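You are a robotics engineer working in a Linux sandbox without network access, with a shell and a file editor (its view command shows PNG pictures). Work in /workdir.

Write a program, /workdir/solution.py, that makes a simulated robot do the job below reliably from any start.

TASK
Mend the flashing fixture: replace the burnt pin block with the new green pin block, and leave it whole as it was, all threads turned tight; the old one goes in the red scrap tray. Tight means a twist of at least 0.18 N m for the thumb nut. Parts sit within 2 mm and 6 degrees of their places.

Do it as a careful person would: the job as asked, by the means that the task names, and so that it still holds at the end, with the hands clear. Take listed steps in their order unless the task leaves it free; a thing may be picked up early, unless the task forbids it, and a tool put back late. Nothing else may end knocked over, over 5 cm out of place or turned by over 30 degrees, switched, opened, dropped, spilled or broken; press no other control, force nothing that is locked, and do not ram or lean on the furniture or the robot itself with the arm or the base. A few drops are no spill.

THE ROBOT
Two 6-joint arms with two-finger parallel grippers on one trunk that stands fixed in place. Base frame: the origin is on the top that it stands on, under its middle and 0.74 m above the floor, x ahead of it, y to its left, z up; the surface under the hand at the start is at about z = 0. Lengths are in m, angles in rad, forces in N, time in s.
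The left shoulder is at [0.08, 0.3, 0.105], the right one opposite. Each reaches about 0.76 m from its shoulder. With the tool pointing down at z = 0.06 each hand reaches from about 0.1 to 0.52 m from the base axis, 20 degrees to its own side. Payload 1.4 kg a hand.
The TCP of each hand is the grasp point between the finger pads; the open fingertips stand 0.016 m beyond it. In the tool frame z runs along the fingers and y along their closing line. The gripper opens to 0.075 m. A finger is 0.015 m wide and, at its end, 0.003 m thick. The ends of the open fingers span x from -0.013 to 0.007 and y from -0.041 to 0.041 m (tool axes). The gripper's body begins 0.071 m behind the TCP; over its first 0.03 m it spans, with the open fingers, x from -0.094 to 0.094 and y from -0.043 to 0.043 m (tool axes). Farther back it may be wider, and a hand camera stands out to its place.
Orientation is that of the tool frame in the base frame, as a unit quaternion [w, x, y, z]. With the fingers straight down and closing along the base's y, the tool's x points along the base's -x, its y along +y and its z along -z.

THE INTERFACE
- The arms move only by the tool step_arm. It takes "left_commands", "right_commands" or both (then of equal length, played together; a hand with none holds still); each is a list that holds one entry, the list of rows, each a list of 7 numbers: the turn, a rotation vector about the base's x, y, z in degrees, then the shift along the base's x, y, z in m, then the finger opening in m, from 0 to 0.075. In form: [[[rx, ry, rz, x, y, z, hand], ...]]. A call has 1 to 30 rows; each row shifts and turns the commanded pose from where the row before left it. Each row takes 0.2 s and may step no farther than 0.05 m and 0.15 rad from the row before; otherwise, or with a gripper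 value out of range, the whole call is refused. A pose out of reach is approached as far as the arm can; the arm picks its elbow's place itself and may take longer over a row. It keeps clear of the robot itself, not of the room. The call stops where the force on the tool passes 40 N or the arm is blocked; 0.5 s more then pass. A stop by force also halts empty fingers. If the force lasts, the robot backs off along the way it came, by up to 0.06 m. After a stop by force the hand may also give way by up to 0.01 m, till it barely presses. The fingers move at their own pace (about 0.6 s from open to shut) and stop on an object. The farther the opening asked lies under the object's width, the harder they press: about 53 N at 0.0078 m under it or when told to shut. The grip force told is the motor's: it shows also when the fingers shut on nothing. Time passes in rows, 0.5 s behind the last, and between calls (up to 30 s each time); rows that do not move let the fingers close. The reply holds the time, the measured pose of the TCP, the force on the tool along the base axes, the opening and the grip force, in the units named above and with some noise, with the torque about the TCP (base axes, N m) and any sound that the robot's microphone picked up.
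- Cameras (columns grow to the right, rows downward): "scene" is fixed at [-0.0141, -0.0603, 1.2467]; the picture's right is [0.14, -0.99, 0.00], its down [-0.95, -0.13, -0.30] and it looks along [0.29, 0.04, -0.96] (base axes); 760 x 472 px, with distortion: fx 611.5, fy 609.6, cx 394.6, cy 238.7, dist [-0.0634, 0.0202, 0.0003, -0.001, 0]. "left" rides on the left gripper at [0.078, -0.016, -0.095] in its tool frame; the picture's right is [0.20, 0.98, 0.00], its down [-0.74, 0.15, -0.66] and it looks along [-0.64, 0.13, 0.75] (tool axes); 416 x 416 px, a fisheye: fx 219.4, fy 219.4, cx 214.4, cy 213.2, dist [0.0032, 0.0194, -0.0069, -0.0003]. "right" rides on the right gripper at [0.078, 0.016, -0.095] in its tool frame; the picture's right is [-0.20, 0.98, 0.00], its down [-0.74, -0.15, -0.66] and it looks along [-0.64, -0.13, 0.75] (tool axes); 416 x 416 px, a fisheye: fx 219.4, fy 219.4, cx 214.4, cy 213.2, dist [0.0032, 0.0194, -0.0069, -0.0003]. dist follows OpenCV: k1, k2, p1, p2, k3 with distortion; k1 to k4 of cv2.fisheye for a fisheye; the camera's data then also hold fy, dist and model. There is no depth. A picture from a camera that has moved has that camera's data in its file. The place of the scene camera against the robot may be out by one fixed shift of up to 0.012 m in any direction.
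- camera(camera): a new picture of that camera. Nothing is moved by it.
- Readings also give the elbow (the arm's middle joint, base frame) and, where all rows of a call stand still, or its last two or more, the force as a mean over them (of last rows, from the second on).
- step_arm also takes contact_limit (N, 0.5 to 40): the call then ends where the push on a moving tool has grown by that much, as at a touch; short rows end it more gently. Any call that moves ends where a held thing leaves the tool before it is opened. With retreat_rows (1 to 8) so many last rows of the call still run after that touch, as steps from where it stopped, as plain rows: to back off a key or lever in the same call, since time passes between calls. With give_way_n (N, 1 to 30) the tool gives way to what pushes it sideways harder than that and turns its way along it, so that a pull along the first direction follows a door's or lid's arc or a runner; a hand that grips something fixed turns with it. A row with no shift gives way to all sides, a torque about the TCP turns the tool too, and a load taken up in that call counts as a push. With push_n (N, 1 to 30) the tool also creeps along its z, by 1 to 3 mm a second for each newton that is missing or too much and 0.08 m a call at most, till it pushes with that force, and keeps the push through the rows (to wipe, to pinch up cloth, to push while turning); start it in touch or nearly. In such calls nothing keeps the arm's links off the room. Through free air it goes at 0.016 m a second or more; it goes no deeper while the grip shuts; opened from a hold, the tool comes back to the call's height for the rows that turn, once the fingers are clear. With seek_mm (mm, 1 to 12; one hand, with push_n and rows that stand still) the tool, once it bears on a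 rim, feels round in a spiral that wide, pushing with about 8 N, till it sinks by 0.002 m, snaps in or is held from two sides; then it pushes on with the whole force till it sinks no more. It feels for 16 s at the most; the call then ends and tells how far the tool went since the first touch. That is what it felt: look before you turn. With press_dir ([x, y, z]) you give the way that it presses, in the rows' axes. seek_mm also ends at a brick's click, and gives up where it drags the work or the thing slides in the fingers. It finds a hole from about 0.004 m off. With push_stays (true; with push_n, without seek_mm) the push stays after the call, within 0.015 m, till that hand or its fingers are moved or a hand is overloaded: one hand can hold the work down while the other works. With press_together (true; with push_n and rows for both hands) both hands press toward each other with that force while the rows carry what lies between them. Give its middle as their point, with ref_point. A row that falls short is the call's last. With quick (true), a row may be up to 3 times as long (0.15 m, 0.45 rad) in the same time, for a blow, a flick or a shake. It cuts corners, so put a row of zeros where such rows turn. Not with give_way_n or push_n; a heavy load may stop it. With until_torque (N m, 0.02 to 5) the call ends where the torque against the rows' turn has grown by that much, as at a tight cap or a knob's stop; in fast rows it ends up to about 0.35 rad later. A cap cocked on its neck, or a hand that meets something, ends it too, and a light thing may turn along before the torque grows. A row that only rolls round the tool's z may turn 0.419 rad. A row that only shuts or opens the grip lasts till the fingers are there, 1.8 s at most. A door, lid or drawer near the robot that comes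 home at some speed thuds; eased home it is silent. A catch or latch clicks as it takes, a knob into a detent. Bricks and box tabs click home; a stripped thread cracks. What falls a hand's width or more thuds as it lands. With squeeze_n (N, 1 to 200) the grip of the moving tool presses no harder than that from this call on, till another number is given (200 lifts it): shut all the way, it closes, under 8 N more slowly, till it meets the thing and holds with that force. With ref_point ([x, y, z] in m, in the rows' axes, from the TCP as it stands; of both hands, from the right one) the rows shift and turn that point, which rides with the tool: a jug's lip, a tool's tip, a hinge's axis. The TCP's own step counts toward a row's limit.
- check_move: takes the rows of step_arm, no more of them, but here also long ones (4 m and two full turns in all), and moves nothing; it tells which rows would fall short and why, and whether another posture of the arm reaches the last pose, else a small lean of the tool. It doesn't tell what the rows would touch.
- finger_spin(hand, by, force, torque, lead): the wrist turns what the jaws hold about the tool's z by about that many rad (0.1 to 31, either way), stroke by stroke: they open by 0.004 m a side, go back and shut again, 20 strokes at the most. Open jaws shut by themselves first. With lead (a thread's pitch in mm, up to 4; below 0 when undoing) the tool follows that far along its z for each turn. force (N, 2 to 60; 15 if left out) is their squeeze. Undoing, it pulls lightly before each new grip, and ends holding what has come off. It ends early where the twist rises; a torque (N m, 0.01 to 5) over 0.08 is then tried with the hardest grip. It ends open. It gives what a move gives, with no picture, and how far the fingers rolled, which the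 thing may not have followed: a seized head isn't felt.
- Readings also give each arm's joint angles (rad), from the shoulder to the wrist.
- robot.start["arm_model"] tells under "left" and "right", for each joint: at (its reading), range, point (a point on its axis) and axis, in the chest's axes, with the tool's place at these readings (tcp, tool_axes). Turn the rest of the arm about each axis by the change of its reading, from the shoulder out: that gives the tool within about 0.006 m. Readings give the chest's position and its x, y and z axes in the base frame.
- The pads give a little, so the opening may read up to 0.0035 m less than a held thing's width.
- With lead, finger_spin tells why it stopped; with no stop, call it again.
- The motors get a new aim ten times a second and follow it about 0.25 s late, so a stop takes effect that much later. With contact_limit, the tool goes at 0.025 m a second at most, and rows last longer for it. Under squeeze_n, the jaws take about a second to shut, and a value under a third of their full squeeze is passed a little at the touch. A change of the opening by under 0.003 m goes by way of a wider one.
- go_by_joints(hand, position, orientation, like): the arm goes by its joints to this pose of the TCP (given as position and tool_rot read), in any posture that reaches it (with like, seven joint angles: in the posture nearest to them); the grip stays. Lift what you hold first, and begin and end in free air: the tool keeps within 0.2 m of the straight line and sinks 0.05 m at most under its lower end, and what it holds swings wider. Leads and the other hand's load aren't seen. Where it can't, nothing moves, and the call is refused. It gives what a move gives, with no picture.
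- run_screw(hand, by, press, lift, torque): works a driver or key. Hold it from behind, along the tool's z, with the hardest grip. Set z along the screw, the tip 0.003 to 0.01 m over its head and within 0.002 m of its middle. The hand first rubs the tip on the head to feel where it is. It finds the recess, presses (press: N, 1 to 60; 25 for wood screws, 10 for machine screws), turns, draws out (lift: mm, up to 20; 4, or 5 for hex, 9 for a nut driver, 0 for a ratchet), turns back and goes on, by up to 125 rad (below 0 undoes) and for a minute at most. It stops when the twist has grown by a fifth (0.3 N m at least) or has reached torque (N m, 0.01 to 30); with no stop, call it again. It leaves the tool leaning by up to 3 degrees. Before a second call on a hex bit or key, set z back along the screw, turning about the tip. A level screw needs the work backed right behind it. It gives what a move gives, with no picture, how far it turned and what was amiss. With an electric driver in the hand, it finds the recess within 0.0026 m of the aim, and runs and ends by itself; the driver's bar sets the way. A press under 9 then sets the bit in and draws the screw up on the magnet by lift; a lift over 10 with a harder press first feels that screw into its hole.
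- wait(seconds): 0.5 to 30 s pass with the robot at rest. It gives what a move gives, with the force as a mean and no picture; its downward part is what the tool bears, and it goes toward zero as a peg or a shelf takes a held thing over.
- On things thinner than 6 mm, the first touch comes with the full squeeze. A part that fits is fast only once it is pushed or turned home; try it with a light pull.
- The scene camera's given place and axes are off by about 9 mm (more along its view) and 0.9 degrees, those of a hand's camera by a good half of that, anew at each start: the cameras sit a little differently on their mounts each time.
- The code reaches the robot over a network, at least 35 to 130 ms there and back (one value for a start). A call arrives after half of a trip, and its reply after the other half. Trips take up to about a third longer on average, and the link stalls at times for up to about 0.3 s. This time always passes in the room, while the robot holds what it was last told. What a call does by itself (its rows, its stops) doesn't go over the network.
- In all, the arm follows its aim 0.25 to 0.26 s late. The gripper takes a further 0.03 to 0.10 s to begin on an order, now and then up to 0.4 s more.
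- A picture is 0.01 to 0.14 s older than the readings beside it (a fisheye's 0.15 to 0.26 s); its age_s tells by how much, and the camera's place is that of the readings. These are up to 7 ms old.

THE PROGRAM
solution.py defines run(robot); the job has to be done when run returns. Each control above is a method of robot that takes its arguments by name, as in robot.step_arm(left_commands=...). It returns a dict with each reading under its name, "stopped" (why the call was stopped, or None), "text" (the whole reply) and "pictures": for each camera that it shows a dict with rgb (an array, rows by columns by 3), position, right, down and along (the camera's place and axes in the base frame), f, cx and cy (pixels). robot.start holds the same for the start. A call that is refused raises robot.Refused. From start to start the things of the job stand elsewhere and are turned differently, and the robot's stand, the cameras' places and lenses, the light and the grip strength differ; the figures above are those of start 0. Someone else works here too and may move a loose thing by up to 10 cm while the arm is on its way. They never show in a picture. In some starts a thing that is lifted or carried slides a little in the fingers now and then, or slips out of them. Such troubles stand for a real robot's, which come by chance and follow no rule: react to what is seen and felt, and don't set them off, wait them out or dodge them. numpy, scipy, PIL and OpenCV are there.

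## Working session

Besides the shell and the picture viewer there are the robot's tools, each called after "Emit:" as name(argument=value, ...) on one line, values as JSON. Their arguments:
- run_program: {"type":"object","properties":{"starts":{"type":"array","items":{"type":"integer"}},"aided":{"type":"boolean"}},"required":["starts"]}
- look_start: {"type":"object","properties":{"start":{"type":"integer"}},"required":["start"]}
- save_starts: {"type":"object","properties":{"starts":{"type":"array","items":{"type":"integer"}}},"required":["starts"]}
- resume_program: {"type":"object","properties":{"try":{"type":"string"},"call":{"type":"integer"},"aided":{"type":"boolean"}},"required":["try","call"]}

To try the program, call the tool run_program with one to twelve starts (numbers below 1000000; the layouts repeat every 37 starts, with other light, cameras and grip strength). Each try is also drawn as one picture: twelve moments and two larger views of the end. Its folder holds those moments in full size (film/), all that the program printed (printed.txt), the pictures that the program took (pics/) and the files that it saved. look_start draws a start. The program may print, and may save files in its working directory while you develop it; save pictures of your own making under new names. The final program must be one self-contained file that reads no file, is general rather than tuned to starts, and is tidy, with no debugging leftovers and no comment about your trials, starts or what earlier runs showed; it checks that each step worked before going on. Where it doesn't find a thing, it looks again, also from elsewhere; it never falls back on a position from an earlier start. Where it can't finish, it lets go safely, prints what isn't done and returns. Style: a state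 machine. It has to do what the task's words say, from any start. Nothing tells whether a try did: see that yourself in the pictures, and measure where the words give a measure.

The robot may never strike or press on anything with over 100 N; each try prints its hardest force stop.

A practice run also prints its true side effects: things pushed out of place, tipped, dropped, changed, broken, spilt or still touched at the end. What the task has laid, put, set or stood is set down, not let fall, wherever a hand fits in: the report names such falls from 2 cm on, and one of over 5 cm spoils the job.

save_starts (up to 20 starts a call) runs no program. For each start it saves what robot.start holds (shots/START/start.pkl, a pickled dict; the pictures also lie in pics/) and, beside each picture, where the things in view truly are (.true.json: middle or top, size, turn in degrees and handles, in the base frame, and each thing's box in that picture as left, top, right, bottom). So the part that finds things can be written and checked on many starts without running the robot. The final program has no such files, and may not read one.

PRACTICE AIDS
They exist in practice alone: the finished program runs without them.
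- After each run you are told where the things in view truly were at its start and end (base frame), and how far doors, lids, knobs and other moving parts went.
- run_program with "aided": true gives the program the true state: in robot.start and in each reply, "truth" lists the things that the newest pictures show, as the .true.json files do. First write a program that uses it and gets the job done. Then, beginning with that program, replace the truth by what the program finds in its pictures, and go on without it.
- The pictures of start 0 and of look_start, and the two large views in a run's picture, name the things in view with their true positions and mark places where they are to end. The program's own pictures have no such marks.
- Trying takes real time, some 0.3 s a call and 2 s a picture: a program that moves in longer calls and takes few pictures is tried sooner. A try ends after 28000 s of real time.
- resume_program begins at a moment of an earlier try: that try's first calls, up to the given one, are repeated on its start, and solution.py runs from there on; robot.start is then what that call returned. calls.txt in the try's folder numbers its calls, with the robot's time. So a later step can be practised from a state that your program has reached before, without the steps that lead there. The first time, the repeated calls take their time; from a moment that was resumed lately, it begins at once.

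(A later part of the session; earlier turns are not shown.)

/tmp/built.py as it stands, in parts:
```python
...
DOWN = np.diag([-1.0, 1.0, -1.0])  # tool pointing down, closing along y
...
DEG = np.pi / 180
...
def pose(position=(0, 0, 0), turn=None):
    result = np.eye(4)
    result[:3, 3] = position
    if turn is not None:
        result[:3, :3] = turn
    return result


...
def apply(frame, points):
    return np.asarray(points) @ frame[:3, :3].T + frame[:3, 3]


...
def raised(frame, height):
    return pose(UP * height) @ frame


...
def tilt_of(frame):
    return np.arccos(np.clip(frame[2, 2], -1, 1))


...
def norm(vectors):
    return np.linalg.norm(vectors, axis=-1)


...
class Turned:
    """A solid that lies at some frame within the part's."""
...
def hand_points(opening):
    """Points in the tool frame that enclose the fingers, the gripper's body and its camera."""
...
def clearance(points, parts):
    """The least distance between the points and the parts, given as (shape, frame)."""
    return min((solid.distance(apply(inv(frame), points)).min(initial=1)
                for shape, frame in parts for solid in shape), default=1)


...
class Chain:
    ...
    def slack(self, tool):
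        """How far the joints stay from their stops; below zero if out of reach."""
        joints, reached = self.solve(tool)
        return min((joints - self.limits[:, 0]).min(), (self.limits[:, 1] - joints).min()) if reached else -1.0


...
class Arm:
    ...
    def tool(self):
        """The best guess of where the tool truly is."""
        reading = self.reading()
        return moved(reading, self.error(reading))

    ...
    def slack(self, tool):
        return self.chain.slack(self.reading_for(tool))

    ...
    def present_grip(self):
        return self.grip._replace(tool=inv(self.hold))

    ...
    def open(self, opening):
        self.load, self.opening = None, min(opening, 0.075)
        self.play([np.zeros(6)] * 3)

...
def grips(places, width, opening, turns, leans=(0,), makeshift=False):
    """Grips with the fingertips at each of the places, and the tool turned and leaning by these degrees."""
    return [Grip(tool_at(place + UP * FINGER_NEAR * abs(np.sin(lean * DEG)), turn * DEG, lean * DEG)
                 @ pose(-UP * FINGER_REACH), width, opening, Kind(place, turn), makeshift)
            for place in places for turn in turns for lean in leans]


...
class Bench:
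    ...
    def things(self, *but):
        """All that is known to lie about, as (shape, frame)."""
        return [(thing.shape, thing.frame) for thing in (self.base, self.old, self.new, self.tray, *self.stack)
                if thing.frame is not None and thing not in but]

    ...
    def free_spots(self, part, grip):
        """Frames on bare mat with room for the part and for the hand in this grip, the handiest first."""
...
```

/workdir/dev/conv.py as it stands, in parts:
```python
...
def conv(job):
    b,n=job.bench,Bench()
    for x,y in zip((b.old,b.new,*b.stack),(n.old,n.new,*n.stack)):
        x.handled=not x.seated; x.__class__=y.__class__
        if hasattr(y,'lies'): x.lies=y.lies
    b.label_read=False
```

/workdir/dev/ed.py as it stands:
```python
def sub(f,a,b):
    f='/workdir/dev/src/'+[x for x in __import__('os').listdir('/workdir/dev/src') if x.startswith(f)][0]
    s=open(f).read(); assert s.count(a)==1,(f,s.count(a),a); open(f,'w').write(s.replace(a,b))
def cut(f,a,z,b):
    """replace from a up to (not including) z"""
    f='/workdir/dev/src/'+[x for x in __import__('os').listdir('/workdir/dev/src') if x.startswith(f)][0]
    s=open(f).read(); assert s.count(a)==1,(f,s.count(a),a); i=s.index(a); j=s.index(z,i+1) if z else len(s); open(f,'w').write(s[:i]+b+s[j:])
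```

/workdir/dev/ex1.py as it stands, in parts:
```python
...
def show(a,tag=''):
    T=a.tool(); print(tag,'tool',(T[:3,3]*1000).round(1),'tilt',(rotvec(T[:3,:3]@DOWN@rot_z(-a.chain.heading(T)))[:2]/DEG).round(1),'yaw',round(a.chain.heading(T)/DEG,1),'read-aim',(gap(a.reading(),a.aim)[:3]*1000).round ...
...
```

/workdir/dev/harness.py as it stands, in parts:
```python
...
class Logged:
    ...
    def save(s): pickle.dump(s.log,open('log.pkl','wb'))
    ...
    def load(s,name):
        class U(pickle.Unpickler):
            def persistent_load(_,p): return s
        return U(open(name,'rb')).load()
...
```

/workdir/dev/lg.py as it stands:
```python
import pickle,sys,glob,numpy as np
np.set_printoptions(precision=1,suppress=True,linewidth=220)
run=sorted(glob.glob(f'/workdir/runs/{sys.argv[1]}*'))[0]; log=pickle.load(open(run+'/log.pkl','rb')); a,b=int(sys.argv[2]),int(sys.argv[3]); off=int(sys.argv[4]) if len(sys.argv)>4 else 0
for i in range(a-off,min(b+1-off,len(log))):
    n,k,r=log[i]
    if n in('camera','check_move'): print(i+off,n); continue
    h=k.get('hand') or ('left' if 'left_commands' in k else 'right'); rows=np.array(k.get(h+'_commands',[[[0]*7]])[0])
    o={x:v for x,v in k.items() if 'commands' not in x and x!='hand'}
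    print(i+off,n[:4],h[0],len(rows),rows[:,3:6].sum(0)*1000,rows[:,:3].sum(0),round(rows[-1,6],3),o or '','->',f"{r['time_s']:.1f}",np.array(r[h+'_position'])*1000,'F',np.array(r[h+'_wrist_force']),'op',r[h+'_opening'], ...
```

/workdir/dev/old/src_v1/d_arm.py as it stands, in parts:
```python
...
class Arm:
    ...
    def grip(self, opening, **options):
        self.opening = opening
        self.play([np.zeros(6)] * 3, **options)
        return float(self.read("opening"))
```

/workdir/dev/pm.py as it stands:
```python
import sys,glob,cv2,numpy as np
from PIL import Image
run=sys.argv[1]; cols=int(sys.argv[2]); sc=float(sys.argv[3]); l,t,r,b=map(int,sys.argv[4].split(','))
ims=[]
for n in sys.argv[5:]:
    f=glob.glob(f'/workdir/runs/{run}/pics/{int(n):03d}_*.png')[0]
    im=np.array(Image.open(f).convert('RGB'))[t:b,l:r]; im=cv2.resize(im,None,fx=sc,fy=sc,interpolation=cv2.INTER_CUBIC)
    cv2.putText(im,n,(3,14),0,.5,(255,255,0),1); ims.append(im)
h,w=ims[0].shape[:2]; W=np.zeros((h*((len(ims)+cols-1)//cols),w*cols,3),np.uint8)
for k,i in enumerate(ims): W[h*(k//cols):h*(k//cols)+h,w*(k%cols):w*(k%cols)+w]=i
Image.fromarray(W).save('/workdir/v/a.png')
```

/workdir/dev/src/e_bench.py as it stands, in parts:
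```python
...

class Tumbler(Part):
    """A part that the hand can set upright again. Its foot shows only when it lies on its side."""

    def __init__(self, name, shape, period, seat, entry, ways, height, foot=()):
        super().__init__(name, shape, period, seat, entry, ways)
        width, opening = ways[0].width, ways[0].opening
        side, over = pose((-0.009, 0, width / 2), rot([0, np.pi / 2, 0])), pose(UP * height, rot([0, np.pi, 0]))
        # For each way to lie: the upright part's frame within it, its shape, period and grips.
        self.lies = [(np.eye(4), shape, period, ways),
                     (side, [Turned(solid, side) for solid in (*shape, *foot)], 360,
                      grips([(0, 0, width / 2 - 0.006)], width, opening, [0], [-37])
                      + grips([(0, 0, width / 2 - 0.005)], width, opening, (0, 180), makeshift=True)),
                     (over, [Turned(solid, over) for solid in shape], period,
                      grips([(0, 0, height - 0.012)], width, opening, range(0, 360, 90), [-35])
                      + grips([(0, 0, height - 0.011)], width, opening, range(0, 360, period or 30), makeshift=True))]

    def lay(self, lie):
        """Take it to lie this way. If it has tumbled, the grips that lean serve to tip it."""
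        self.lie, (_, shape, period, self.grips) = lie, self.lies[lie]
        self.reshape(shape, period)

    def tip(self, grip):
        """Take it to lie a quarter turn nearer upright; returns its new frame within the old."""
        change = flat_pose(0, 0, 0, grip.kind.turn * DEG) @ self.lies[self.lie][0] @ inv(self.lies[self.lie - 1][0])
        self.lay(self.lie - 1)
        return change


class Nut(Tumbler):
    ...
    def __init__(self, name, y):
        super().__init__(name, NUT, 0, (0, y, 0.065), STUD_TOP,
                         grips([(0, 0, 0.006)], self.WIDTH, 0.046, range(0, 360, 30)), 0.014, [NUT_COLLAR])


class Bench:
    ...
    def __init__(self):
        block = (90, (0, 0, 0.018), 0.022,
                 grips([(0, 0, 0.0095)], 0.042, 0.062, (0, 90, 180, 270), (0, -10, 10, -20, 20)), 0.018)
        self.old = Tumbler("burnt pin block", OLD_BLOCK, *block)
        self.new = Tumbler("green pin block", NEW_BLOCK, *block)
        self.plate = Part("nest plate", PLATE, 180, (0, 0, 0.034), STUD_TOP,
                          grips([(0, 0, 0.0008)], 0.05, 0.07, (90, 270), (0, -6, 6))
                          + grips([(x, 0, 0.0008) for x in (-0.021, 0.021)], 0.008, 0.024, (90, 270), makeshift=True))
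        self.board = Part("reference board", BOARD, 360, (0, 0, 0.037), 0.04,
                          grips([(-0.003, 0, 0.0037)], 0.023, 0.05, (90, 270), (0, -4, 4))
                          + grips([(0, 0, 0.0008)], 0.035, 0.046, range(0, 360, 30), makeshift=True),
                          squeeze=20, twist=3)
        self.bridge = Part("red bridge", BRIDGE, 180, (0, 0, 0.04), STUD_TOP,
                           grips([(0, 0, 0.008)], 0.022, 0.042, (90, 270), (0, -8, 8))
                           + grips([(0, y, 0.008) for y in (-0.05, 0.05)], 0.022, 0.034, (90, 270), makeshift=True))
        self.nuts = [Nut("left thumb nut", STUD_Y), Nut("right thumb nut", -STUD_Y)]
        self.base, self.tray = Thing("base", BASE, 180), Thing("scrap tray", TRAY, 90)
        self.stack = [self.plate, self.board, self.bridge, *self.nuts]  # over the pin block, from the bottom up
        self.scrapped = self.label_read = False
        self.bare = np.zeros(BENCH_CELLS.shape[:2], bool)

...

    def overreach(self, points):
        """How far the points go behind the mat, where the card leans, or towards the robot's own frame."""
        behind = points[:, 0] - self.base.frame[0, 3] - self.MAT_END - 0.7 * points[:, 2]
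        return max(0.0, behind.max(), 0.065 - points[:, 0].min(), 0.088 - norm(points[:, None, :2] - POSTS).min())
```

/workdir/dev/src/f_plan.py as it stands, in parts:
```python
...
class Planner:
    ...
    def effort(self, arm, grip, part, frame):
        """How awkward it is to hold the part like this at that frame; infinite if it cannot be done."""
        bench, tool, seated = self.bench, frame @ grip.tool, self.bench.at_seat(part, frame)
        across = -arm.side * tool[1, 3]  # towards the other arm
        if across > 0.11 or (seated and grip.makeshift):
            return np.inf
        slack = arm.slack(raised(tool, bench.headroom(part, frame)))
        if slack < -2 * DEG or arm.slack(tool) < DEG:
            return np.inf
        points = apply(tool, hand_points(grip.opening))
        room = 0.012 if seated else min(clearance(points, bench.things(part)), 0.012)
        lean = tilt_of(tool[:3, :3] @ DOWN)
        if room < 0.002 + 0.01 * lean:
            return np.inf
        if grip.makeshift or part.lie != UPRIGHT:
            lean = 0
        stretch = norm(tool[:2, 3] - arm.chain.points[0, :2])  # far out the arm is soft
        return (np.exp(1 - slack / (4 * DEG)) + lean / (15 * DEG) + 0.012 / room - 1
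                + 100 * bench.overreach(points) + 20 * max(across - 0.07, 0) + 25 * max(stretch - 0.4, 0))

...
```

```bash
cd /workdir/dev; python3 - <<'EOF'
from ed import *
sub('e_','''(0, 180), makeshift=True)),
                     (over,''','''(0, 180), makeshift=True)
                      + grips([(0, 0, width - 0.008)], self.size[2], 0.034, (90, 270), makeshift=True)),
                     (over,''')
EOF
```

```text
(no output)
```

Emit:
resume_program(try="034_start97", call=296, aided=true)

```text
start 97: the program ran to its end; ended at 664 s after 48 calls; force stops 0; side effects: fx block is still touched; picture: runs/038_start97/film.png
truly, at the start (base frame, m): green pin block middle [0.385, 0.045, 0.009], turned 153.0 degrees; nest plate middle [0.3, 0.04, 0.037], turned -90.0 degrees; reference board middle [0.3, 0.04, 0.041], turned -90.0 degrees; red bridge middle [0.3, 0.04, 0.05], turned -90.0 degrees; thumb nut middle [0.3, 0.096, 0.066], turned -90.0 degrees; thumb nut middle [0.3, -0.016, 0.066], turned -90.0 degrees; burnt pin block middle [0.3, 0.04, 0.027], turned -90.0 degrees; red scrap tray top [0.287, -0.167, 0.004], turned -121.0 degrees; white plug middle [0.351, 0.295, 0.005], turned -90.0 degrees; white plug middle [0.351, 0.341, 0.005], turned -90.0 degrees; blue plug middle [0.348, 0.395, 0.005], turned -90.0 degrees; blue plug middle [0.347, 0.441, 0.005], turned -90.0 degrees; docked watch head middle [0.469, 0.47, 0.051], turned -20.0 degrees; red scrap tray middle [0.287, -0.167, 0.014], turned -121.0 degrees; white lead middle [0.229, 0.318, 0.002]; red plug middle [0.348, 0.495, 0.005], turned -90.0 degrees
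truly, at the end (base frame, m): green pin block middle [0.304, 0.232, 0.122], turned -6.0 degrees; nest plate middle [0.195, 0.049, 0.003], turned -90.0 degrees; reference board middle [0.224, -0.069, 0.004], turned -120.0 degrees; red bridge middle [0.298, 0.181, 0.01], turned 0.0 degrees; thumb nut middle [0.185, 0.154, 0.007], turned -62.0 degrees; thumb nut middle [0.38, -0.07, 0.007], turned -62.0 degrees; burnt pin block middle [0.291, -0.169, 0.013], turned -121.0 degrees; red scrap tray top [0.287, -0.167, 0.004], turned -121.0 degrees; white plug middle [0.351, 0.295, 0.005], turned -90.0 degrees; white plug middle [0.351, 0.341, 0.005], turned -90.0 degrees; white lead middle [0.229, 0.318, 0.002]; red scrap tray middle [0.287, -0.167, 0.014], turned -121.0 degrees; blue lead middle [0.229, 0.418, 0.002]; red plug middle [0.348, 0.495, 0.005], turned -90.0 degrees; fixture leaflet middle [0.559, -0.055, 0.133], turned -80.0 degrees; red lead middle [0.229, 0.518, 0.002]
park, green pin block: there is no room to put the green pin block down
park, green pin block: there is no room to put the green pin block down
park, green pin block: there is no room to put the green pin block down
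park, green pin block: there is no room to put the green pin block down
```

```bash
cd /workdir; cut -c1-170 runs/038_start97/trace.txt; ls runs/038_start97/pics/*.png | sed 's/.*\///;s/.png//' | tr '\n' ' '
```

```text
[296] recover l green pin block 588s/2s [302.0, 33.0, 42.0] y-46.0 t88
[298] check l green pin block 588s/4s [302.0, 33.0, 42.0] y-46.0 t88
[300] pick l green pin block 608s/19s [302.0, 33.0, 42.0] y-46.0 t88
[312] grasp l green pin block 612s/6s [305.0, 31.0, 51.0] y-44.0 t89
    [320] lower True z-expected -2.4 xy [-1.38 -2.1 ]
[315] park l green pin block 630s/27s [299.0, 233.0, 21.0] y-120.0 t90
[323] check l green pin block 630s/1s [299.0, 233.0, 21.0] y-120.0 t90
[325] pick l green pin block 650s/24s [299.0, 233.0, 21.0] y-120.0 t90
[337] grasp l green pin block 654s/6s [301.0, 233.0, 27.0] y11.0 t90
park, green pin block: there is no room to put the green pin block down
[340] park l green pin block 654s/1s [301.0, 233.0, 27.0] y11.0 t90
[340] recover l green pin block 656s/3s [303.0, 233.0, 48.0] y11.0 t91
park, green pin block: there is no room to put the green pin block down
[341] park l green pin block 656s/1s [303.0, 233.0, 48.0] y11.0 t91
[341] recover l green pin block 659s/3s [304.0, 233.0, 73.0] y11.0 t91
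park, green pin block: there is no room to put the green pin block down
[342] park l green pin block 659s/0s [304.0, 233.0, 73.0] y11.0 t91
[342] recover l green pin block 661s/3s [304.0, 233.0, 97.0] y10.0 t93
park, green pin block: there is no room to put the green pin block down
[343] park l green pin block 661s/0s [304.0, 233.0, 97.0] y10.0 t93
[343] recover l green pin block 664s/3s [304.0, 232.0, 122.0] y-6.0 t94
park, green pin block: there is no room to put the green pin block down
[344] park l green pin block 664s/0s [304.0, 232.0, 122.0] y-6.0 t94
[344] recover l green pin block 664s/0s [304.0, 232.0, 122.0] y-6.0 t94
park, green pin block: there is no room to put the green pin block down
[344] park l green pin block 664s/0s [304.0, 232.0, 122.0] y-6.0 t94
347_left 350_left 352_left 358_left 363_left 366_left 373_left 376_left 378_left 384_left 390_left 
```

```bash
cd /workdir/dev; cat t26.py; python3 - <<'EOF'
from lib import *
from harness import *
log=pickle.load(open('../runs/034_start97/log.pkl','rb'))
class R: start=log[0][2]; Refused=Exception
job,_,n=Logged(R).load('../runs/038_start97/st/0340_park.pkl'); b=job.bench; p=b.new; a=job.arm; g=a.present_grip()
S=b.free_spots(p,g); print(len(S), tilt_of(g.tool[:3,:3]@DOWN)/DEG, apply(g.tool,hand_points(g.opening))[:,2].min())
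c=Counter()
for s in S:
    t=s@g.tool; P=apply(t,hand_points(g.opening))
    c['across' if -t[1,3]>.11 else 'reach' if a.slack(t)<DEG or a.slack(raised(t,.012))<-2*DEG else f'room{clearance(P,b.things(p))*1000:.0f}']+=1
print(c)
room=b.room(p); Image.fromarray(np.clip(room*5000,0,255).astype(np.uint8)[::-1,::-1]).resize((880,500)).save('/workdir/v/a.png')
EOF
```

```text
from lib import *
from harness import *
class R:
    start=Refused=None
    def check_move(s,**k): return {"text":""}
run='../runs/'+sys.argv[1]
job,name,n=Logged(R()).load(run+f'/st/{sys.argv[2]}.pkl'); b=job.bench; P=job.planner; part=job.part; arm=job.arm; grip=arm.present_grip()
print('grip',arm.hand,grip.kind,'goal',min(P.effort(arm,grip,part,g) for g in b.goals(part)))
fs=b.free_spots(part,grip); print(len(fs))
onward=P.easiest(P.holds(part,b.goals(part)))
print([(h.arm.hand[0],h.grip.kind.turn,round(float(h.effort),1)) for h in onward][:12])
room=b.room(part); im=np.stack([np.clip(room*5000,0,255)]*3,-1).astype(np.uint8); im[...,2]=np.maximum(im[...,2],b.bare*90)
for sh,fr in b.things():
    c=(apply(fr,shape_points(sh))-BENCH_CELLS[0,0])[:,1::-1]/CELL; cv2.polylines(im,[cv2.convexHull(np.round(c).astype(np.int32))],True,(255,200,0))
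for s in fs: c=((s[:3,3]-BENCH_CELLS[0,0])[1::-1]/CELL).round().astype(int); im[c[1],c[0]]=(255,0,0)
sheet([cv2.resize(im[::-1,::-1],None,fx=2,fy=2,interpolation=0)],1)
11 51.62341291909043 -0.012937116512618484
Counter({'reach': 6, 'room7': 2, 'room6': 2, 'across': 1})
```

View /workdir/v/a.png

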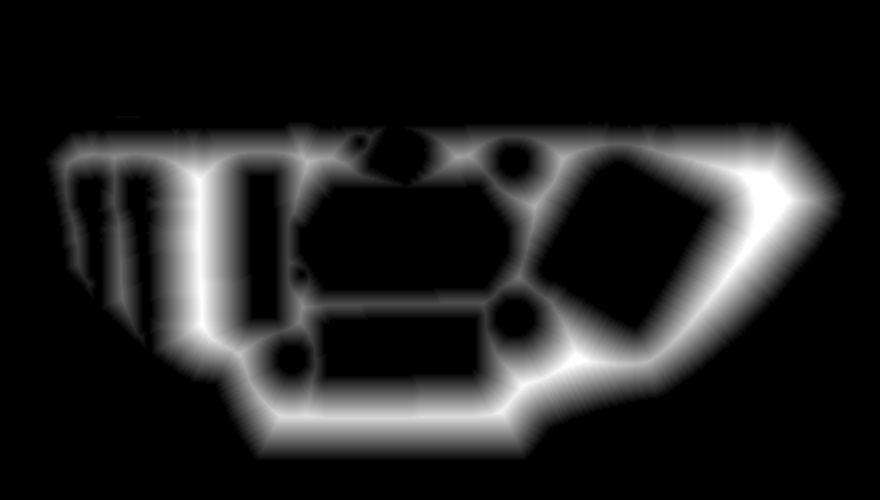

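```bash
cd /workdir/dev; python3 - <<'EOF'
from ed import *
cut('f_','''        room = 0.012 if seated else''','''        stretch =''','''        room = 1 if seated else clearance(points, bench.things(part))
        if room < 0.002:
            return np.inf
        lean = tilt_of(tool[:3, :3] @ DOWN)
        room = np.clip(room - 0.01 * lean, 0.002, 0.012)
        if grip.makeshift or part.lie != UPRIGHT:
            lean = 0
''')
EOF
sed -n 14,36p src/f_plan.py
cat > cfg.json <<'EOF'
{"resume":"/workdir/runs/034_start97/st/0296_recover.pkl","exec":"__import__('conv').conv(job)","stop":"job.bench.new.seated or max(job.troubles.values(),default=0)>=7 or max(job.visits.values())>=14"}
EOF
```

```text
    def effort(self, arm, grip, part, frame):
        """How awkward it is to hold the part like this at that frame; infinite if it cannot be done."""
        bench, tool, seated = self.bench, frame @ grip.tool, self.bench.at_seat(part, frame)
        across = -arm.side * tool[1, 3]  # towards the other arm
        if across > 0.11 or (seated and grip.makeshift):
            return np.inf
        slack = arm.slack(raised(tool, bench.headroom(part, frame)))
        if slack < -2 * DEG or arm.slack(tool) < DEG:
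            return np.inf
        points = apply(tool, hand_points(grip.opening))
        room = 1 if seated else clearance(points, bench.things(part))
        if room < 0.002:
            return np.inf
        lean = tilt_of(tool[:3, :3] @ DOWN)
        room = np.clip(room - 0.01 * lean, 0.002, 0.012)
        if grip.makeshift or part.lie != UPRIGHT:
            lean = 0
        stretch = norm(tool[:2, 3] - arm.chain.points[0, :2])  # far out the arm is soft
        return (np.exp(1 - slack / (4 * DEG)) + lean / (15 * DEG) + 0.012 / room - 1
                + 100 * bench.overreach(points) + 20 * max(across - 0.07, 0) + 25 * max(stretch - 0.4, 0))

    def holds(self, part, frames):
        """Each arm and grip with its least effort over these frames; without frames any proper grip will do."""
```

Emit:
resume_program(try="034_start97", call=296, aided=true)

```text
start 97: the program ran to its end; ended at 918 s after 221 calls; force stops 2, the hardest at 45 N; side effects: none; picture: runs/039_start97/film.png
truly, at the start (base frame, m): green pin block middle [0.385, 0.045, 0.009], turned 153.0 degrees; nest plate middle [0.3, 0.04, 0.037], turned -90.0 degrees; reference board middle [0.3, 0.04, 0.041], turned -90.0 degrees; red bridge middle [0.3, 0.04, 0.05], turned -90.0 degrees; thumb nut middle [0.3, 0.096, 0.066], turned -90.0 degrees; thumb nut middle [0.3, -0.016, 0.066], turned -90.0 degrees; burnt pin block middle [0.3, 0.04, 0.027], turned -90.0 degrees; red scrap tray top [0.287, -0.167, 0.004], turned -121.0 degrees; white plug middle [0.351, 0.295, 0.005], turned -90.0 degrees; white plug middle [0.351, 0.341, 0.005], turned -90.0 degrees; blue plug middle [0.348, 0.395, 0.005], turned -90.0 degrees; blue plug middle [0.347, 0.441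, 0.005], turned -90.0 degrees; docked watch head middle [0.469, 0.47, 0.051], turned -20.0 degrees; red scrap tray middle [0.287, -0.167, 0.014], turned -121.0 degrees; white lead middle [0.229, 0.318, 0.002]; red plug middle [0.348, 0.495, 0.005], turned -90.0 degrees
truly, at the end (base frame, m): green pin block middle [0.392, 0.234, 0.009], turned -89.0 degrees; nest plate middle [0.195, 0.049, 0.003], turned -90.0 degrees; reference board middle [0.224, -0.069, 0.004], turned -120.0 degrees; red bridge middle [0.298, 0.181, 0.01], turned 1.0 degrees; thumb nut middle [0.185, 0.154, 0.007], turned -62.0 degrees; thumb nut middle [0.38, -0.07, 0.007], turned -62.0 degrees; burnt pin block middle [0.291, -0.169, 0.013], turned -121.0 degrees; red scrap tray top [0.287, -0.167, 0.004], turned -121.0 degrees; white plug middle [0.348, 0.294, 0.005], turned -88.0 degrees; white plug middle [0.358, 0.338, 0.005], turned -91.0 degrees; blue plug middle [0.348, 0.395, 0.005], turned -90.0 degrees; white lead middle [0.231, 0.318, 0.002]; red scrap tray middle [0.287, -0.167, 0.014], turned -121.0 degrees; blue plug middle [0.347, 0.441, 0.005], turned -90.0 degrees; blue lead middle [0.229, 0.418, 0.002]; red plug middle [0.348, 0.495, 0.005], turned -90.0 degrees
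pick, green pin block: the left arm did not get through: stopped in row 4 (left hand): thegrasp, green pin block: it does not come away
pick, green pin block: the left hand is held off its place
pick, green pin block: the left hand is held off its place
```

```bash
cd /workdir; cut -c1-170 runs/039_start97/trace.txt; ls runs/039_start97/pics/*.png | sed 's/.*\///;s/.png//' | tr '\n' ' '
```

```text
[296] recover l green pin block 588s/3s [302.0, 33.0, 42.0] y-46.0 t88
[298] check l green pin block 588s/3s [302.0, 33.0, 42.0] y-46.0 t88
[300] pick l green pin block 614s/32s [302.0, 33.0, 42.0] y-46.0 t88
[315] grasp l green pin block 618s/9s [304.0, 31.0, 52.0] y-52.0 t87
    [326] lower True z-expected 1.8 xy [-1.66 -2.31]
[318] park l green pin block 639s/34s [300.0, 231.0, 21.0] y-119.0 t90
[329] check l green pin block 639s/1s [300.0, 231.0, 21.0] y-119.0 t90
[331] pick l green pin block 652s/17s [300.0, 231.0, 21.0] y-119.0 t90
[339] grasp l green pin block 656s/6s [304.0, 232.0, 27.0] y9.0 t90
    [349] lower True z-expected 0.8 xy [31.99 -6.05]
park, green pin block: the left arm did not get through: stopped in row 7 (left hand): the force on the tool passed its limit at 45 N (the readings are from after the sto
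[342] park l green pin block 676s/31s [399.0, 225.0, 9.0] y-3.0 t180
[352] recover l green pin block 678s/3s [400.0, 224.0, 9.0] y-4.0 t180
[354] check l green pin block 678s/2s [400.0, 224.0, 9.0] y-4.0 t180
[356] pick l green pin block 696s/21s [400.0, 224.0, 9.0] y-4.0 t180
[366] grasp l green pin block 699s/6s [400.0, 224.0, 17.0] y-4.0 t180
    [374] lower True z-expected -4.5 xy [-0.76 -0.34]
[369] park l green pin block 710s/17s [369.0, 234.0, 9.0] y0.0 t180
[377] check l green pin block 710s/1s [369.0, 234.0, 9.0] y0.0 t180
pick, green pin block: the left arm did not get through: stopped in row 4 (left hand): the force on the tool passed its limit at 45 N (the readings are from after the sto
[379] pick l green pin block 717s/10s [369.0, 234.0, 9.0] y0.0 t180
[385] recover l green pin block 720s/3s [369.0, 234.0, 9.0] y0.0 t180
[387] check l green pin block 720s/1s [369.0, 234.0, 9.0] y0.0 t180
[389] pick l green pin block 741s/30s [369.0, 234.0, 9.0] y0.0 t180
grasp, green pin block: it does not come away
[403] grasp l green pin block 748s/15s [373.0, 234.0, 9.0] y1.0 t180
[407] recover l green pin block 751s/4s [373.0, 234.0, 9.0] y2.0 t180
[409] check l green pin block 751s/1s [373.0, 234.0, 9.0] y2.0 t180
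pick, green pin block: the left hand is held off its place
[411] pick l green pin block 756s/8s [373.0, 234.0, 9.0] y2.0 t180
[415] recover l green pin block 759s/3s [373.0, 234.0, 9.0] y2.0 t180
[417] check l green pin block 759s/2s [373.0, 234.0, 9.0] y2.0 t180
[419] pick l green pin block 786s/30s [373.0, 234.0, 9.0] y2.0 t180
[433] grasp l green pin block 790s/6s [375.0, 233.0, 19.0] y2.0 t179
    [441] lower True z-expected -3.9 xy [-0.55  0.04]
[436] park l green pin block 802s/19s [242.0, 239.0, 9.0] y0.0 t180
[444] check l green pin block 802s/1s [242.0, 239.0, 9.0] y0.0 t180
[446] pick l green pin block 818s/20s [242.0, 239.0, 9.0] y0.0 t180
[455] grasp l green pin block 822s/8s [245.0, 239.0, 20.0] y0.0 t178
    [463] lower True z-expected -2.1 xy [2.93 1.26]
[458] park l green pin block 838s/25s [257.0, 237.0, 21.0] y-61.0 t90
[466] check l green pin block 838s/1s [257.0, 237.0, 21.0] y-61.0 t90
[468] pick l green pin block 862s/26s [257.0, 237.0, 21.0] y-61.0 t90
[481] grasp l green pin block 866s/6s [261.0, 237.0, 27.0] y-61.0 t89
    [492] lower True z-expected -1.9 xy [23.29 -2.38]
[484] park l green pin block 887s/28s [391.0, 234.0, 9.0] y-89.0 t0
[495] check l green pin block 887s/1s [391.0, 234.0, 9.0] y-89.0 t0
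pick, green pin block: the left hand is held off its place
[497] pick l green pin block 897s/11s [391.0, 234.0, 9.0] y-89.0 t0
[501] recover l green pin block 900s/3s [392.0, 234.0, 9.0] y-89.0 t0
[503] check l green pin block 900s/1s [392.0, 234.0, 9.0] y-89.0 t0
[505] pick l green pin block 918s/18s [392.0, 234.0, 9.0] y-89.0 t0
347_left 350_left 352_left 358_left 367_left 369_left 379_left 382_left 384_left 388_left 392_left 394_left 405_left 409_left 411_left 416_left 420_left 422_left 429_left 432_left 434_left 439_left 443_left 445_left 451_left 462_left 465_left 467_left 471_left 474_left 476_left 482_left 489_left 491_left 499_left 503_left 505_left 509_left 512_left 514_left 521_left 524_left 527_left 533_left 539_left 541_left 551_left 555_left 557_left 560_left 563_left 565_left 569_left 
```

View /workdir/runs/039_start97/film.png

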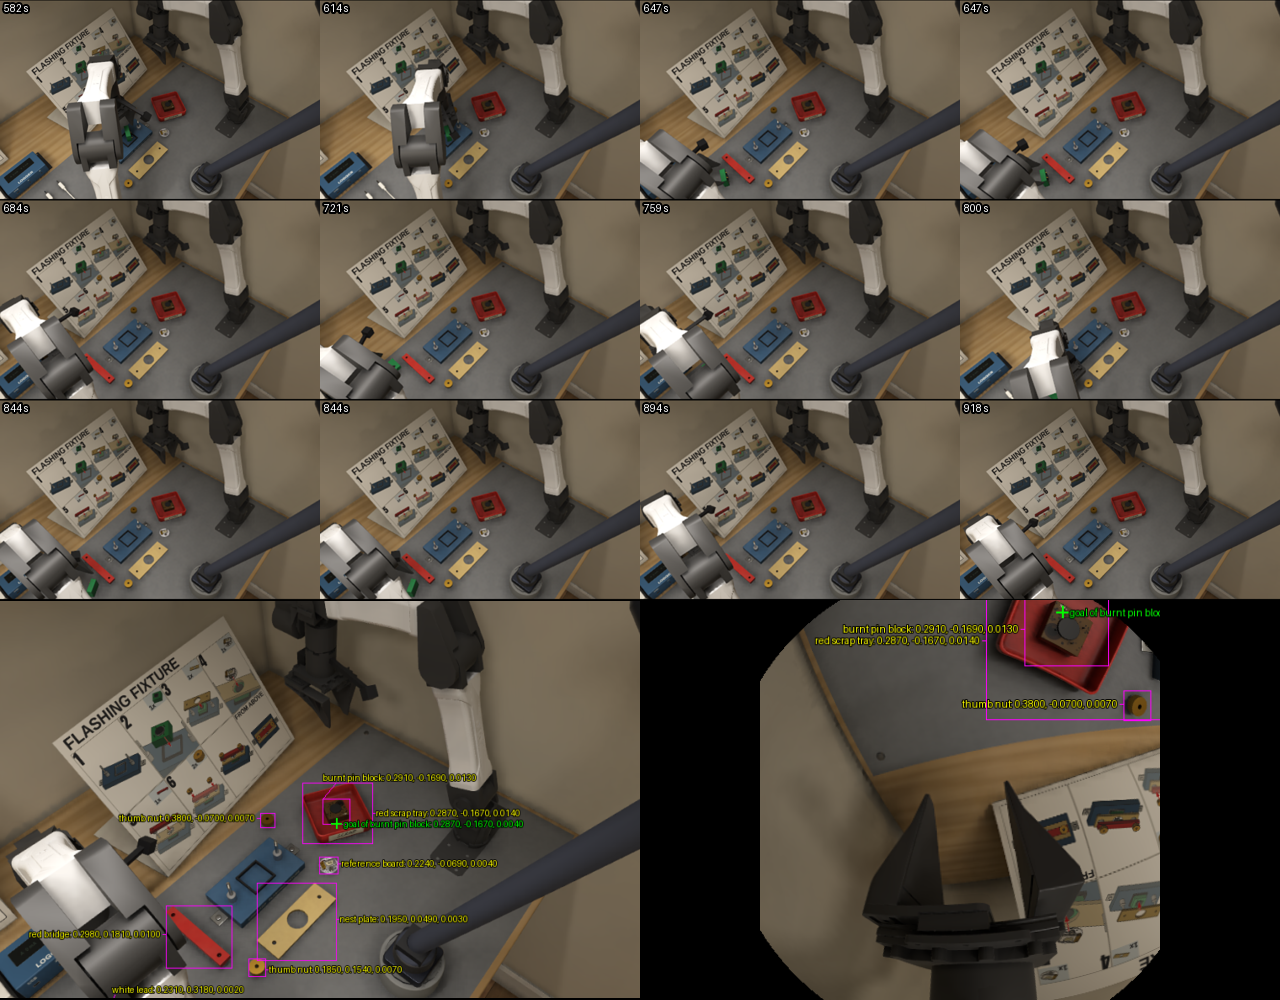

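```bash
cd /workdir/dev; python3 lg.py 039 342 352 296 | cut -c1-200; echo; python3 lg.py 039 379 386 296 | cut -c1-200; echo;  python3 lg.py 039 484 501 296 | cut -c1-200; python3 pm.py 039_start97 4 1 0,0,416,416 394 405 422 429 551 555 557 560
```

```text
342 camera
343 step l 25 [48.7 -4.3 -2.1] [ 48.  -86.6 -39. ] 0.0  -> 661.9 [359.3 235.9  43.9] F [-0.5  0.5  0.8] op 0.0409   
344 camera
345 step l 5 [  0.7   0.1 -27. ] [-0.3  5.5  0.1] 0.0  -> 664.0 [363.2 237.6  17.3] F [-2.7  0.   1.9] op 0.0409   
346 step l 11 [  0.2  -0.  -18. ] [ 0. -0.  0.] 0.0 {'contact_limit': 4} -> 665.6 [369.6 236.4  16.7] F [-0.2 -0.1 -1.9] op 0.0409 stopped in row 5 (left hand): the force on the tool changed by as muc
347 step l 10 [  0.    0.  -16.2] [-0.  0. -0.] 0.0 {'contact_limit': 7} -> 667.5 [376.4 235.2  15.9] F [ 0.1 -0.6 -1.4] op 0.0409 stopped in row 6 (left hand): the force on the tool changed by as muc
348 step l 9 [  0.    0.  -15.4] [-0.  0. -0.] 0.0 {'contact_limit': 10} -> 670.0 [390.  232.7  14.9] F [ 1.1 -1.3 -0.2] op 0.0409 stopped in row 9 (left hand): the force on the tool changed by as muc
349 step l 9 [  0.    0.  -14.4] [-0.  0. -0.] 0.0 {'contact_limit': 13} -> 671.8 [394.1 230.9  14.3] F [-2.3  0.   5.8] op 0.0409 stopped in row 6 (left hand): the force on the tool changed by as muc
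350 step l 1 [0.  0.  1.2] [0. 0. 0.] 0.0  -> 672.5 [394.  231.6  14.7] F [ 0.   0.3 -1.6] op 0.0409   
351 step l 3 [0. 0. 0.] [0. 0. 0.] 0.051  -> 673.7 [394.  231.5  15. ] F [ 0.1  0.  -0.9] op 0.0511   
352 step l 9 [32.5 -6.2 39.5] [-2.4 -8.7  0.2] 0.051  -> 675.5 [397.8 223.6  12.3] F [-4.3  2.8 18.1] op 0.0511 stopped in row 7 (left hand): the force on the tool passed its limit at 45 N (the readin

379 check_move
380 step l 9 [3.5 9.3 9.7] [-35.    0.1   0.8] 0.062  -> 713.1 [374.2 248.3  68.3] F [-1.8 -0.7  0.7] op 0.0621   
381 camera
382 step l 5 [ -0.8  -1.8 -27.9] [-0.1  0.5  0.2] 0.062  -> 714.9 [370.2 245.7  53.3] F [-10.8   5.2  29.8] op 0.0612   
383 camera
384 step l 2 [-1.8 -2.2 -1.1] [ 0.4 -0.1 -0.2] 0.062  -> 716.2 [369.4 244.6  52.1] F [-11.1   9.8  32. ] op 0.0612   
385 step l 6 [  1.5  -1.8 -11.5] [ 0.9  0.3 -0.2] 0.062  -> 717.4 [370.9 245.4  55.2] F [-4.8  2.9 15.4] op 0.0642 stopped in row 4 (left hand): the force on the tool passed its limit at 45 N (the rea
386 step l 3 [0. 0. 0.] [0. 0. 0.] 0.062  -> 718.6 [371.1 245.4  55. ] F [-4.9  2.3 16.8] op 0.0607   

484 camera
485 step l 23 [90.9 -3.7 -2.7] [ 22.7 -94.5 -17.6] 0.0  -> 871.9 [357.5 238.8  39.9] F [0.6 0.4 0.4] op 0.0407   
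486 camera
487 step l 5 [  0.3   0.  -24.3] [-0.4  8.6  0.3] 0.0  -> 873.9 [361.1 240.3  20. ] F [-1.4 -0.1 -1. ] op 0.0407   
488 step l 11 [  0.1  -0.  -18. ] [ 0. -0. -0.] 0.0 {'contact_limit': 4} -> 875.5 [363.4 239.2  18.6] F [ 0.   0.4 -1.6] op 0.0407 stopped in row 5 (left hand): the force on the tool changed by as muc
489 step l 9 [  0.    0.  -15.1] [-0. -0. -0.] 0.0 {'contact_limit': 4} -> 876.8 [363.8 239.7  18.5] F [ 0.2 -0.8 -1.6] op 0.0407 stopped in row 4 (left hand): the force on the tool changed by as much
490 step l 9 [  0.   0. -15.] [-0. -0. -0.] 0.0 {'contact_limit': 7} -> 878.8 [369.9 237.4  16.8] F [-0.6  0.5 -0.4] op 0.0407 stopped in row 7 (left hand): the force on the tool changed by as much as
491 step l 8 [  0.    0.  -13.3] [-0. -0. -0.] 0.0 {'contact_limit': 7} -> 881.0 [379.2 235.9  15.1] F [ 0.8 -1.4 -1.1] op 0.0407 stopped in row 8 (left hand): the force on the tool changed by as much
492 step l 7 [  0.    0.  -11.6] [-0. -0. -0.] 0.0 {'contact_limit': 7} -> 882.7 [384.  235.   14.8] F [-0.6  0.5  2. ] op 0.0407 stopped in row 6 (left hand): the force on the tool changed by as much
493 step l 1 [0.  0.  1.2] [0. 0. 0.] 0.0  -> 883.5 [384.  235.4  15.6] F [ 1.5 -0.2 -1.4] op 0.0407   
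494 step l 3 [0. 0. 0.] [0. 0. 0.] 0.051  -> 884.6 [383.7 234.5  15.2] F [ 1.2  0.7 -1.3] op 0.0508   
495 step l 8 [23.7 -3.4 39.2] [-1.  -7.2  1. ] 0.051  -> 886.8 [407.2 230.2  54.8] F [ 0.4  0.3 -1.9] op 0.0508   
496 camera
497 check_move
498 step l 28 [11.1  2.7 15.7] [-43.1  56.4  74.5] 0.062  -> 894.2 [414.3 236.2  70.2] F [ 0.  -0.6  0.9] op 0.0619   
499 camera
500 step l 8 [ -0.8   1.  -34.7] [-0.2  0.  -0.1] 0.062  -> 896.8 [413.2 236.9  33.6] F [ 2.4 -0.2 -0.1] op 0.0619   
501 camera
```

View /workdir/v/a.png

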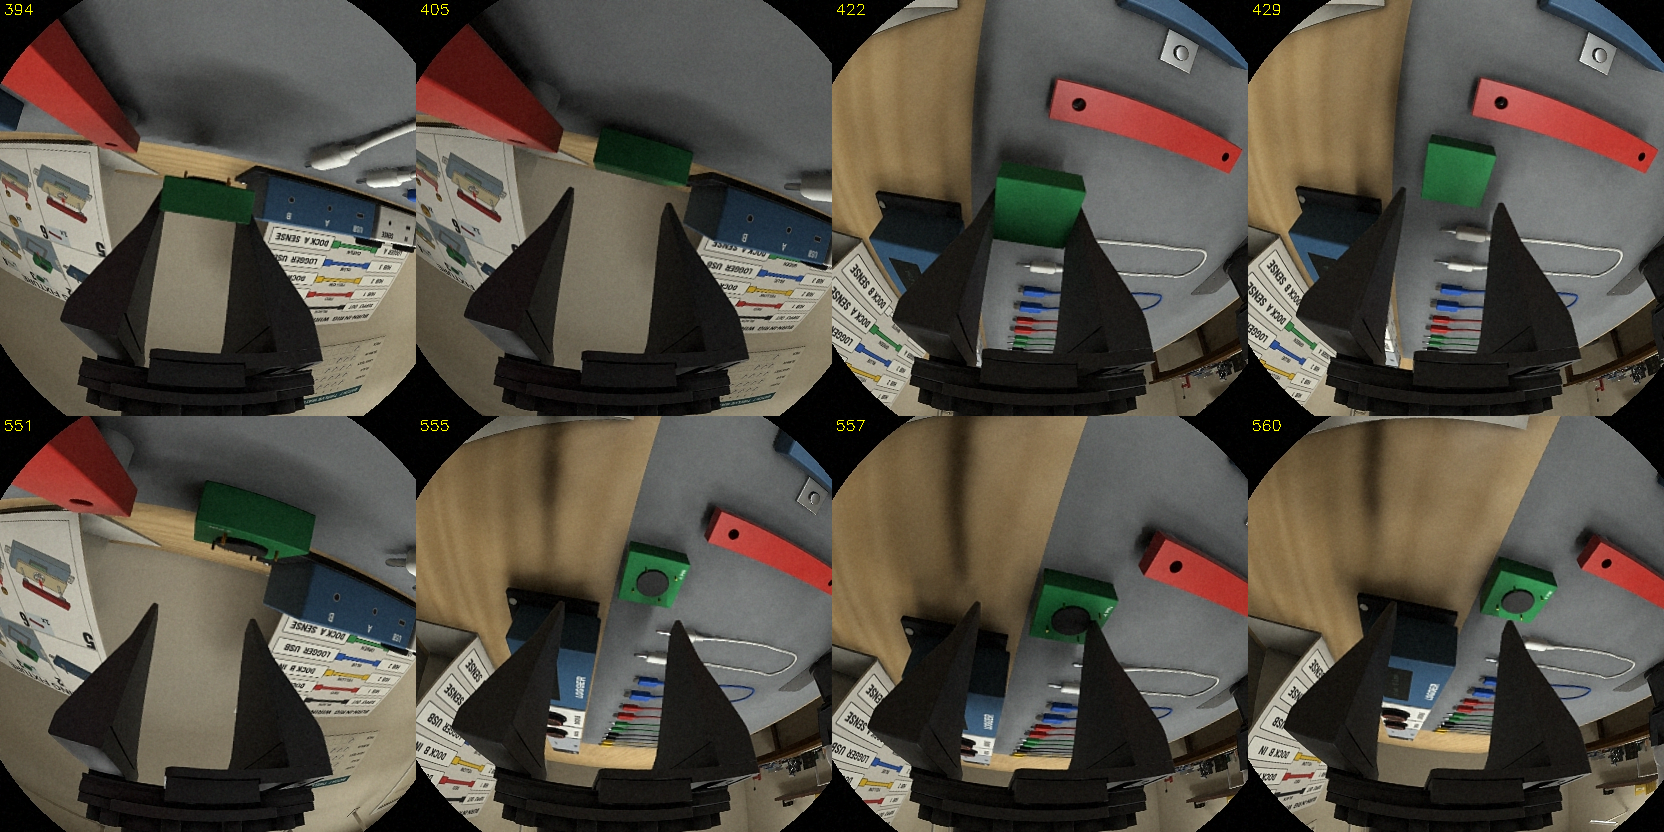

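```bash
cd /workdir/dev; python3 - <<'EOF'
from ed import *
cut('e_','class Tumbler(Part):','    def lay(self, lie):','''class Tumbler(Part):
    """A part that the hand can set upright again.

    slant is how far the hand can lean when the part lies on its side; only then does its foot show.
    """

    def __init__(self, name, shape, period, seat, entry, ways, height, slant, foot=()):
        super().__init__(name, shape, period, seat, entry, ways)
        width, opening = ways[0].width, ways[0].opening
        side, over = pose((-0.009, 0, width / 2), rot([0, np.pi / 2, 0])), pose(UP * height, rot([0, np.pi, 0]))
        # For each way to lie: the upright part's frame within it, its shape, period and grips.
        self.lies = [(np.eye(4), shape, period, ways),
                     (side, [Turned(solid, side) for solid in (*shape, *foot)], 360,
                      grips([(0, 0, width - 0.0185)], width, opening, [0], [-slant])
                      + grips([(0, 0, width - 0.0175)], width, opening, (0, 180), makeshift=True)
                      + grips([(0, 0, width - 0.008)], self.size[2], 0.034, (90, 270), makeshift=True)),
                     (over, [Turned(solid, over) for solid in shape], period,
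                      grips([(0, 0, height - 0.012)], width, opening, range(0, 360, 90), [-35])
                      + grips([(0, 0, height - 0.011)], width, opening, range(0, 360, period or 30), makeshift=True))]

''')
sub('e_','0.014, [NUT_COLLAR])','0.014, 37, [NUT_COLLAR])')
sub('e_','(0, -10, 10, -20, 20)), 0.018)','(0, -10, 10, -20, 20)), 0.018, 44)')
cut('e_','    def overreach(self, points):',None,'''    def overreach(self, points):
        """How far the points go behind the mat or towards the robot's own frame.

        Behind the mat a card leans back, and to the left of it stands a rig with an upright front.
        """
        x, y, z = (points - self.base.frame[:3, 3]).T
        behind = x - self.MAT_END - 0.7 * z * ((y < 0.18) | (z > 0.07))
        return max(0.0, behind.max(), 0.065 - points[:, 0].min(), 0.088 - norm(points[:, None, :2] - POSTS).min())


''')
EOF
tail -c 300 src/e_bench.py | cat -A | tail -4; head -c 100 src/f_plan.py; sed -i 's/>=7 or max(job.visits.values())>=14/>=9 or max(job.visits.values())>=25/' cfg.json
```

```text
        behind = x - self.MAT_END - 0.7 * z * ((y < 0.18) | (z > 0.07))$
        return max(0.0, behind.max(), 0.065 - points[:, 0].min(), 0.088 - norm(points[:, None, :2] - POSTS).min())$
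$
$
# ---------------------------------------------------------------- planning

Hold = namedtuple("Hold
```

Emit:
resume_program(try="034_start97", call=296, aided=true)

```text
start 97: the program ran to its end; ended at 1395 s after 532 calls; force stops 0; side effects: none; picture: runs/040_start97/film.png
truly, at the start (base frame, m): green pin block middle [0.385, 0.045, 0.009], turned 153.0 degrees; nest plate middle [0.3, 0.04, 0.037], turned -90.0 degrees; reference board middle [0.3, 0.04, 0.041], turned -90.0 degrees; red bridge middle [0.3, 0.04, 0.05], turned -90.0 degrees; thumb nut middle [0.3, 0.096, 0.066], turned -90.0 degrees; thumb nut middle [0.3, -0.016, 0.066], turned -90.0 degrees; burnt pin block middle [0.3, 0.04, 0.027], turned -90.0 degrees; red scrap tray top [0.287, -0.167, 0.004], turned -121.0 degrees; white plug middle [0.351, 0.295, 0.005], turned -90.0 degrees; white plug middle [0.351, 0.341, 0.005], turned -90.0 degrees; blue plug middle [0.348, 0.395, 0.005], turned -90.0 degrees; blue plug middle [0.347, 0.441, 0.005], turned -90.0 degrees; docked watch head middle [0.469, 0.47, 0.051], turned -20.0 degrees; red scrap tray middle [0.287, -0.167, 0.014], turned -121.0 degrees; white lead middle [0.229, 0.318, 0.002]; red plug middle [0.348, 0.495, 0.005], turned -90.0 degrees
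truly, at the end (base frame, m): green pin block middle [0.182, -0.152, 0.021], turned 60.0 degrees; nest plate middle [0.195, 0.049, 0.003], turned -90.0 degrees; reference board middle [0.224, -0.069, 0.004], turned -120.0 degrees; red bridge middle [0.298, 0.181, 0.01], turned 0.0 degrees; thumb nut middle [0.185, 0.154, 0.007], turned -62.0 degrees; thumb nut middle [0.38, -0.07, 0.007], turned -62.0 degrees; burnt pin block middle [0.291, -0.169, 0.013], turned -121.0 degrees; red scrap tray top [0.287, -0.167, 0.004], turned -121.0 degrees; red scrap tray middle [0.287, -0.167, 0.014], turned -121.0 degrees; white plug middle [0.354, 0.34, 0.005], turned -89.0 degrees; wiring chart middle [0.637, 0.568, 0.144], turned -90.0 degrees; fixture leaflet middle [0.559, -0.055, 0.133], turned -80.0 degrees
pick, green pin block: the right arm did not get through: out of reach
park, green pin block: it met something on the way down
```

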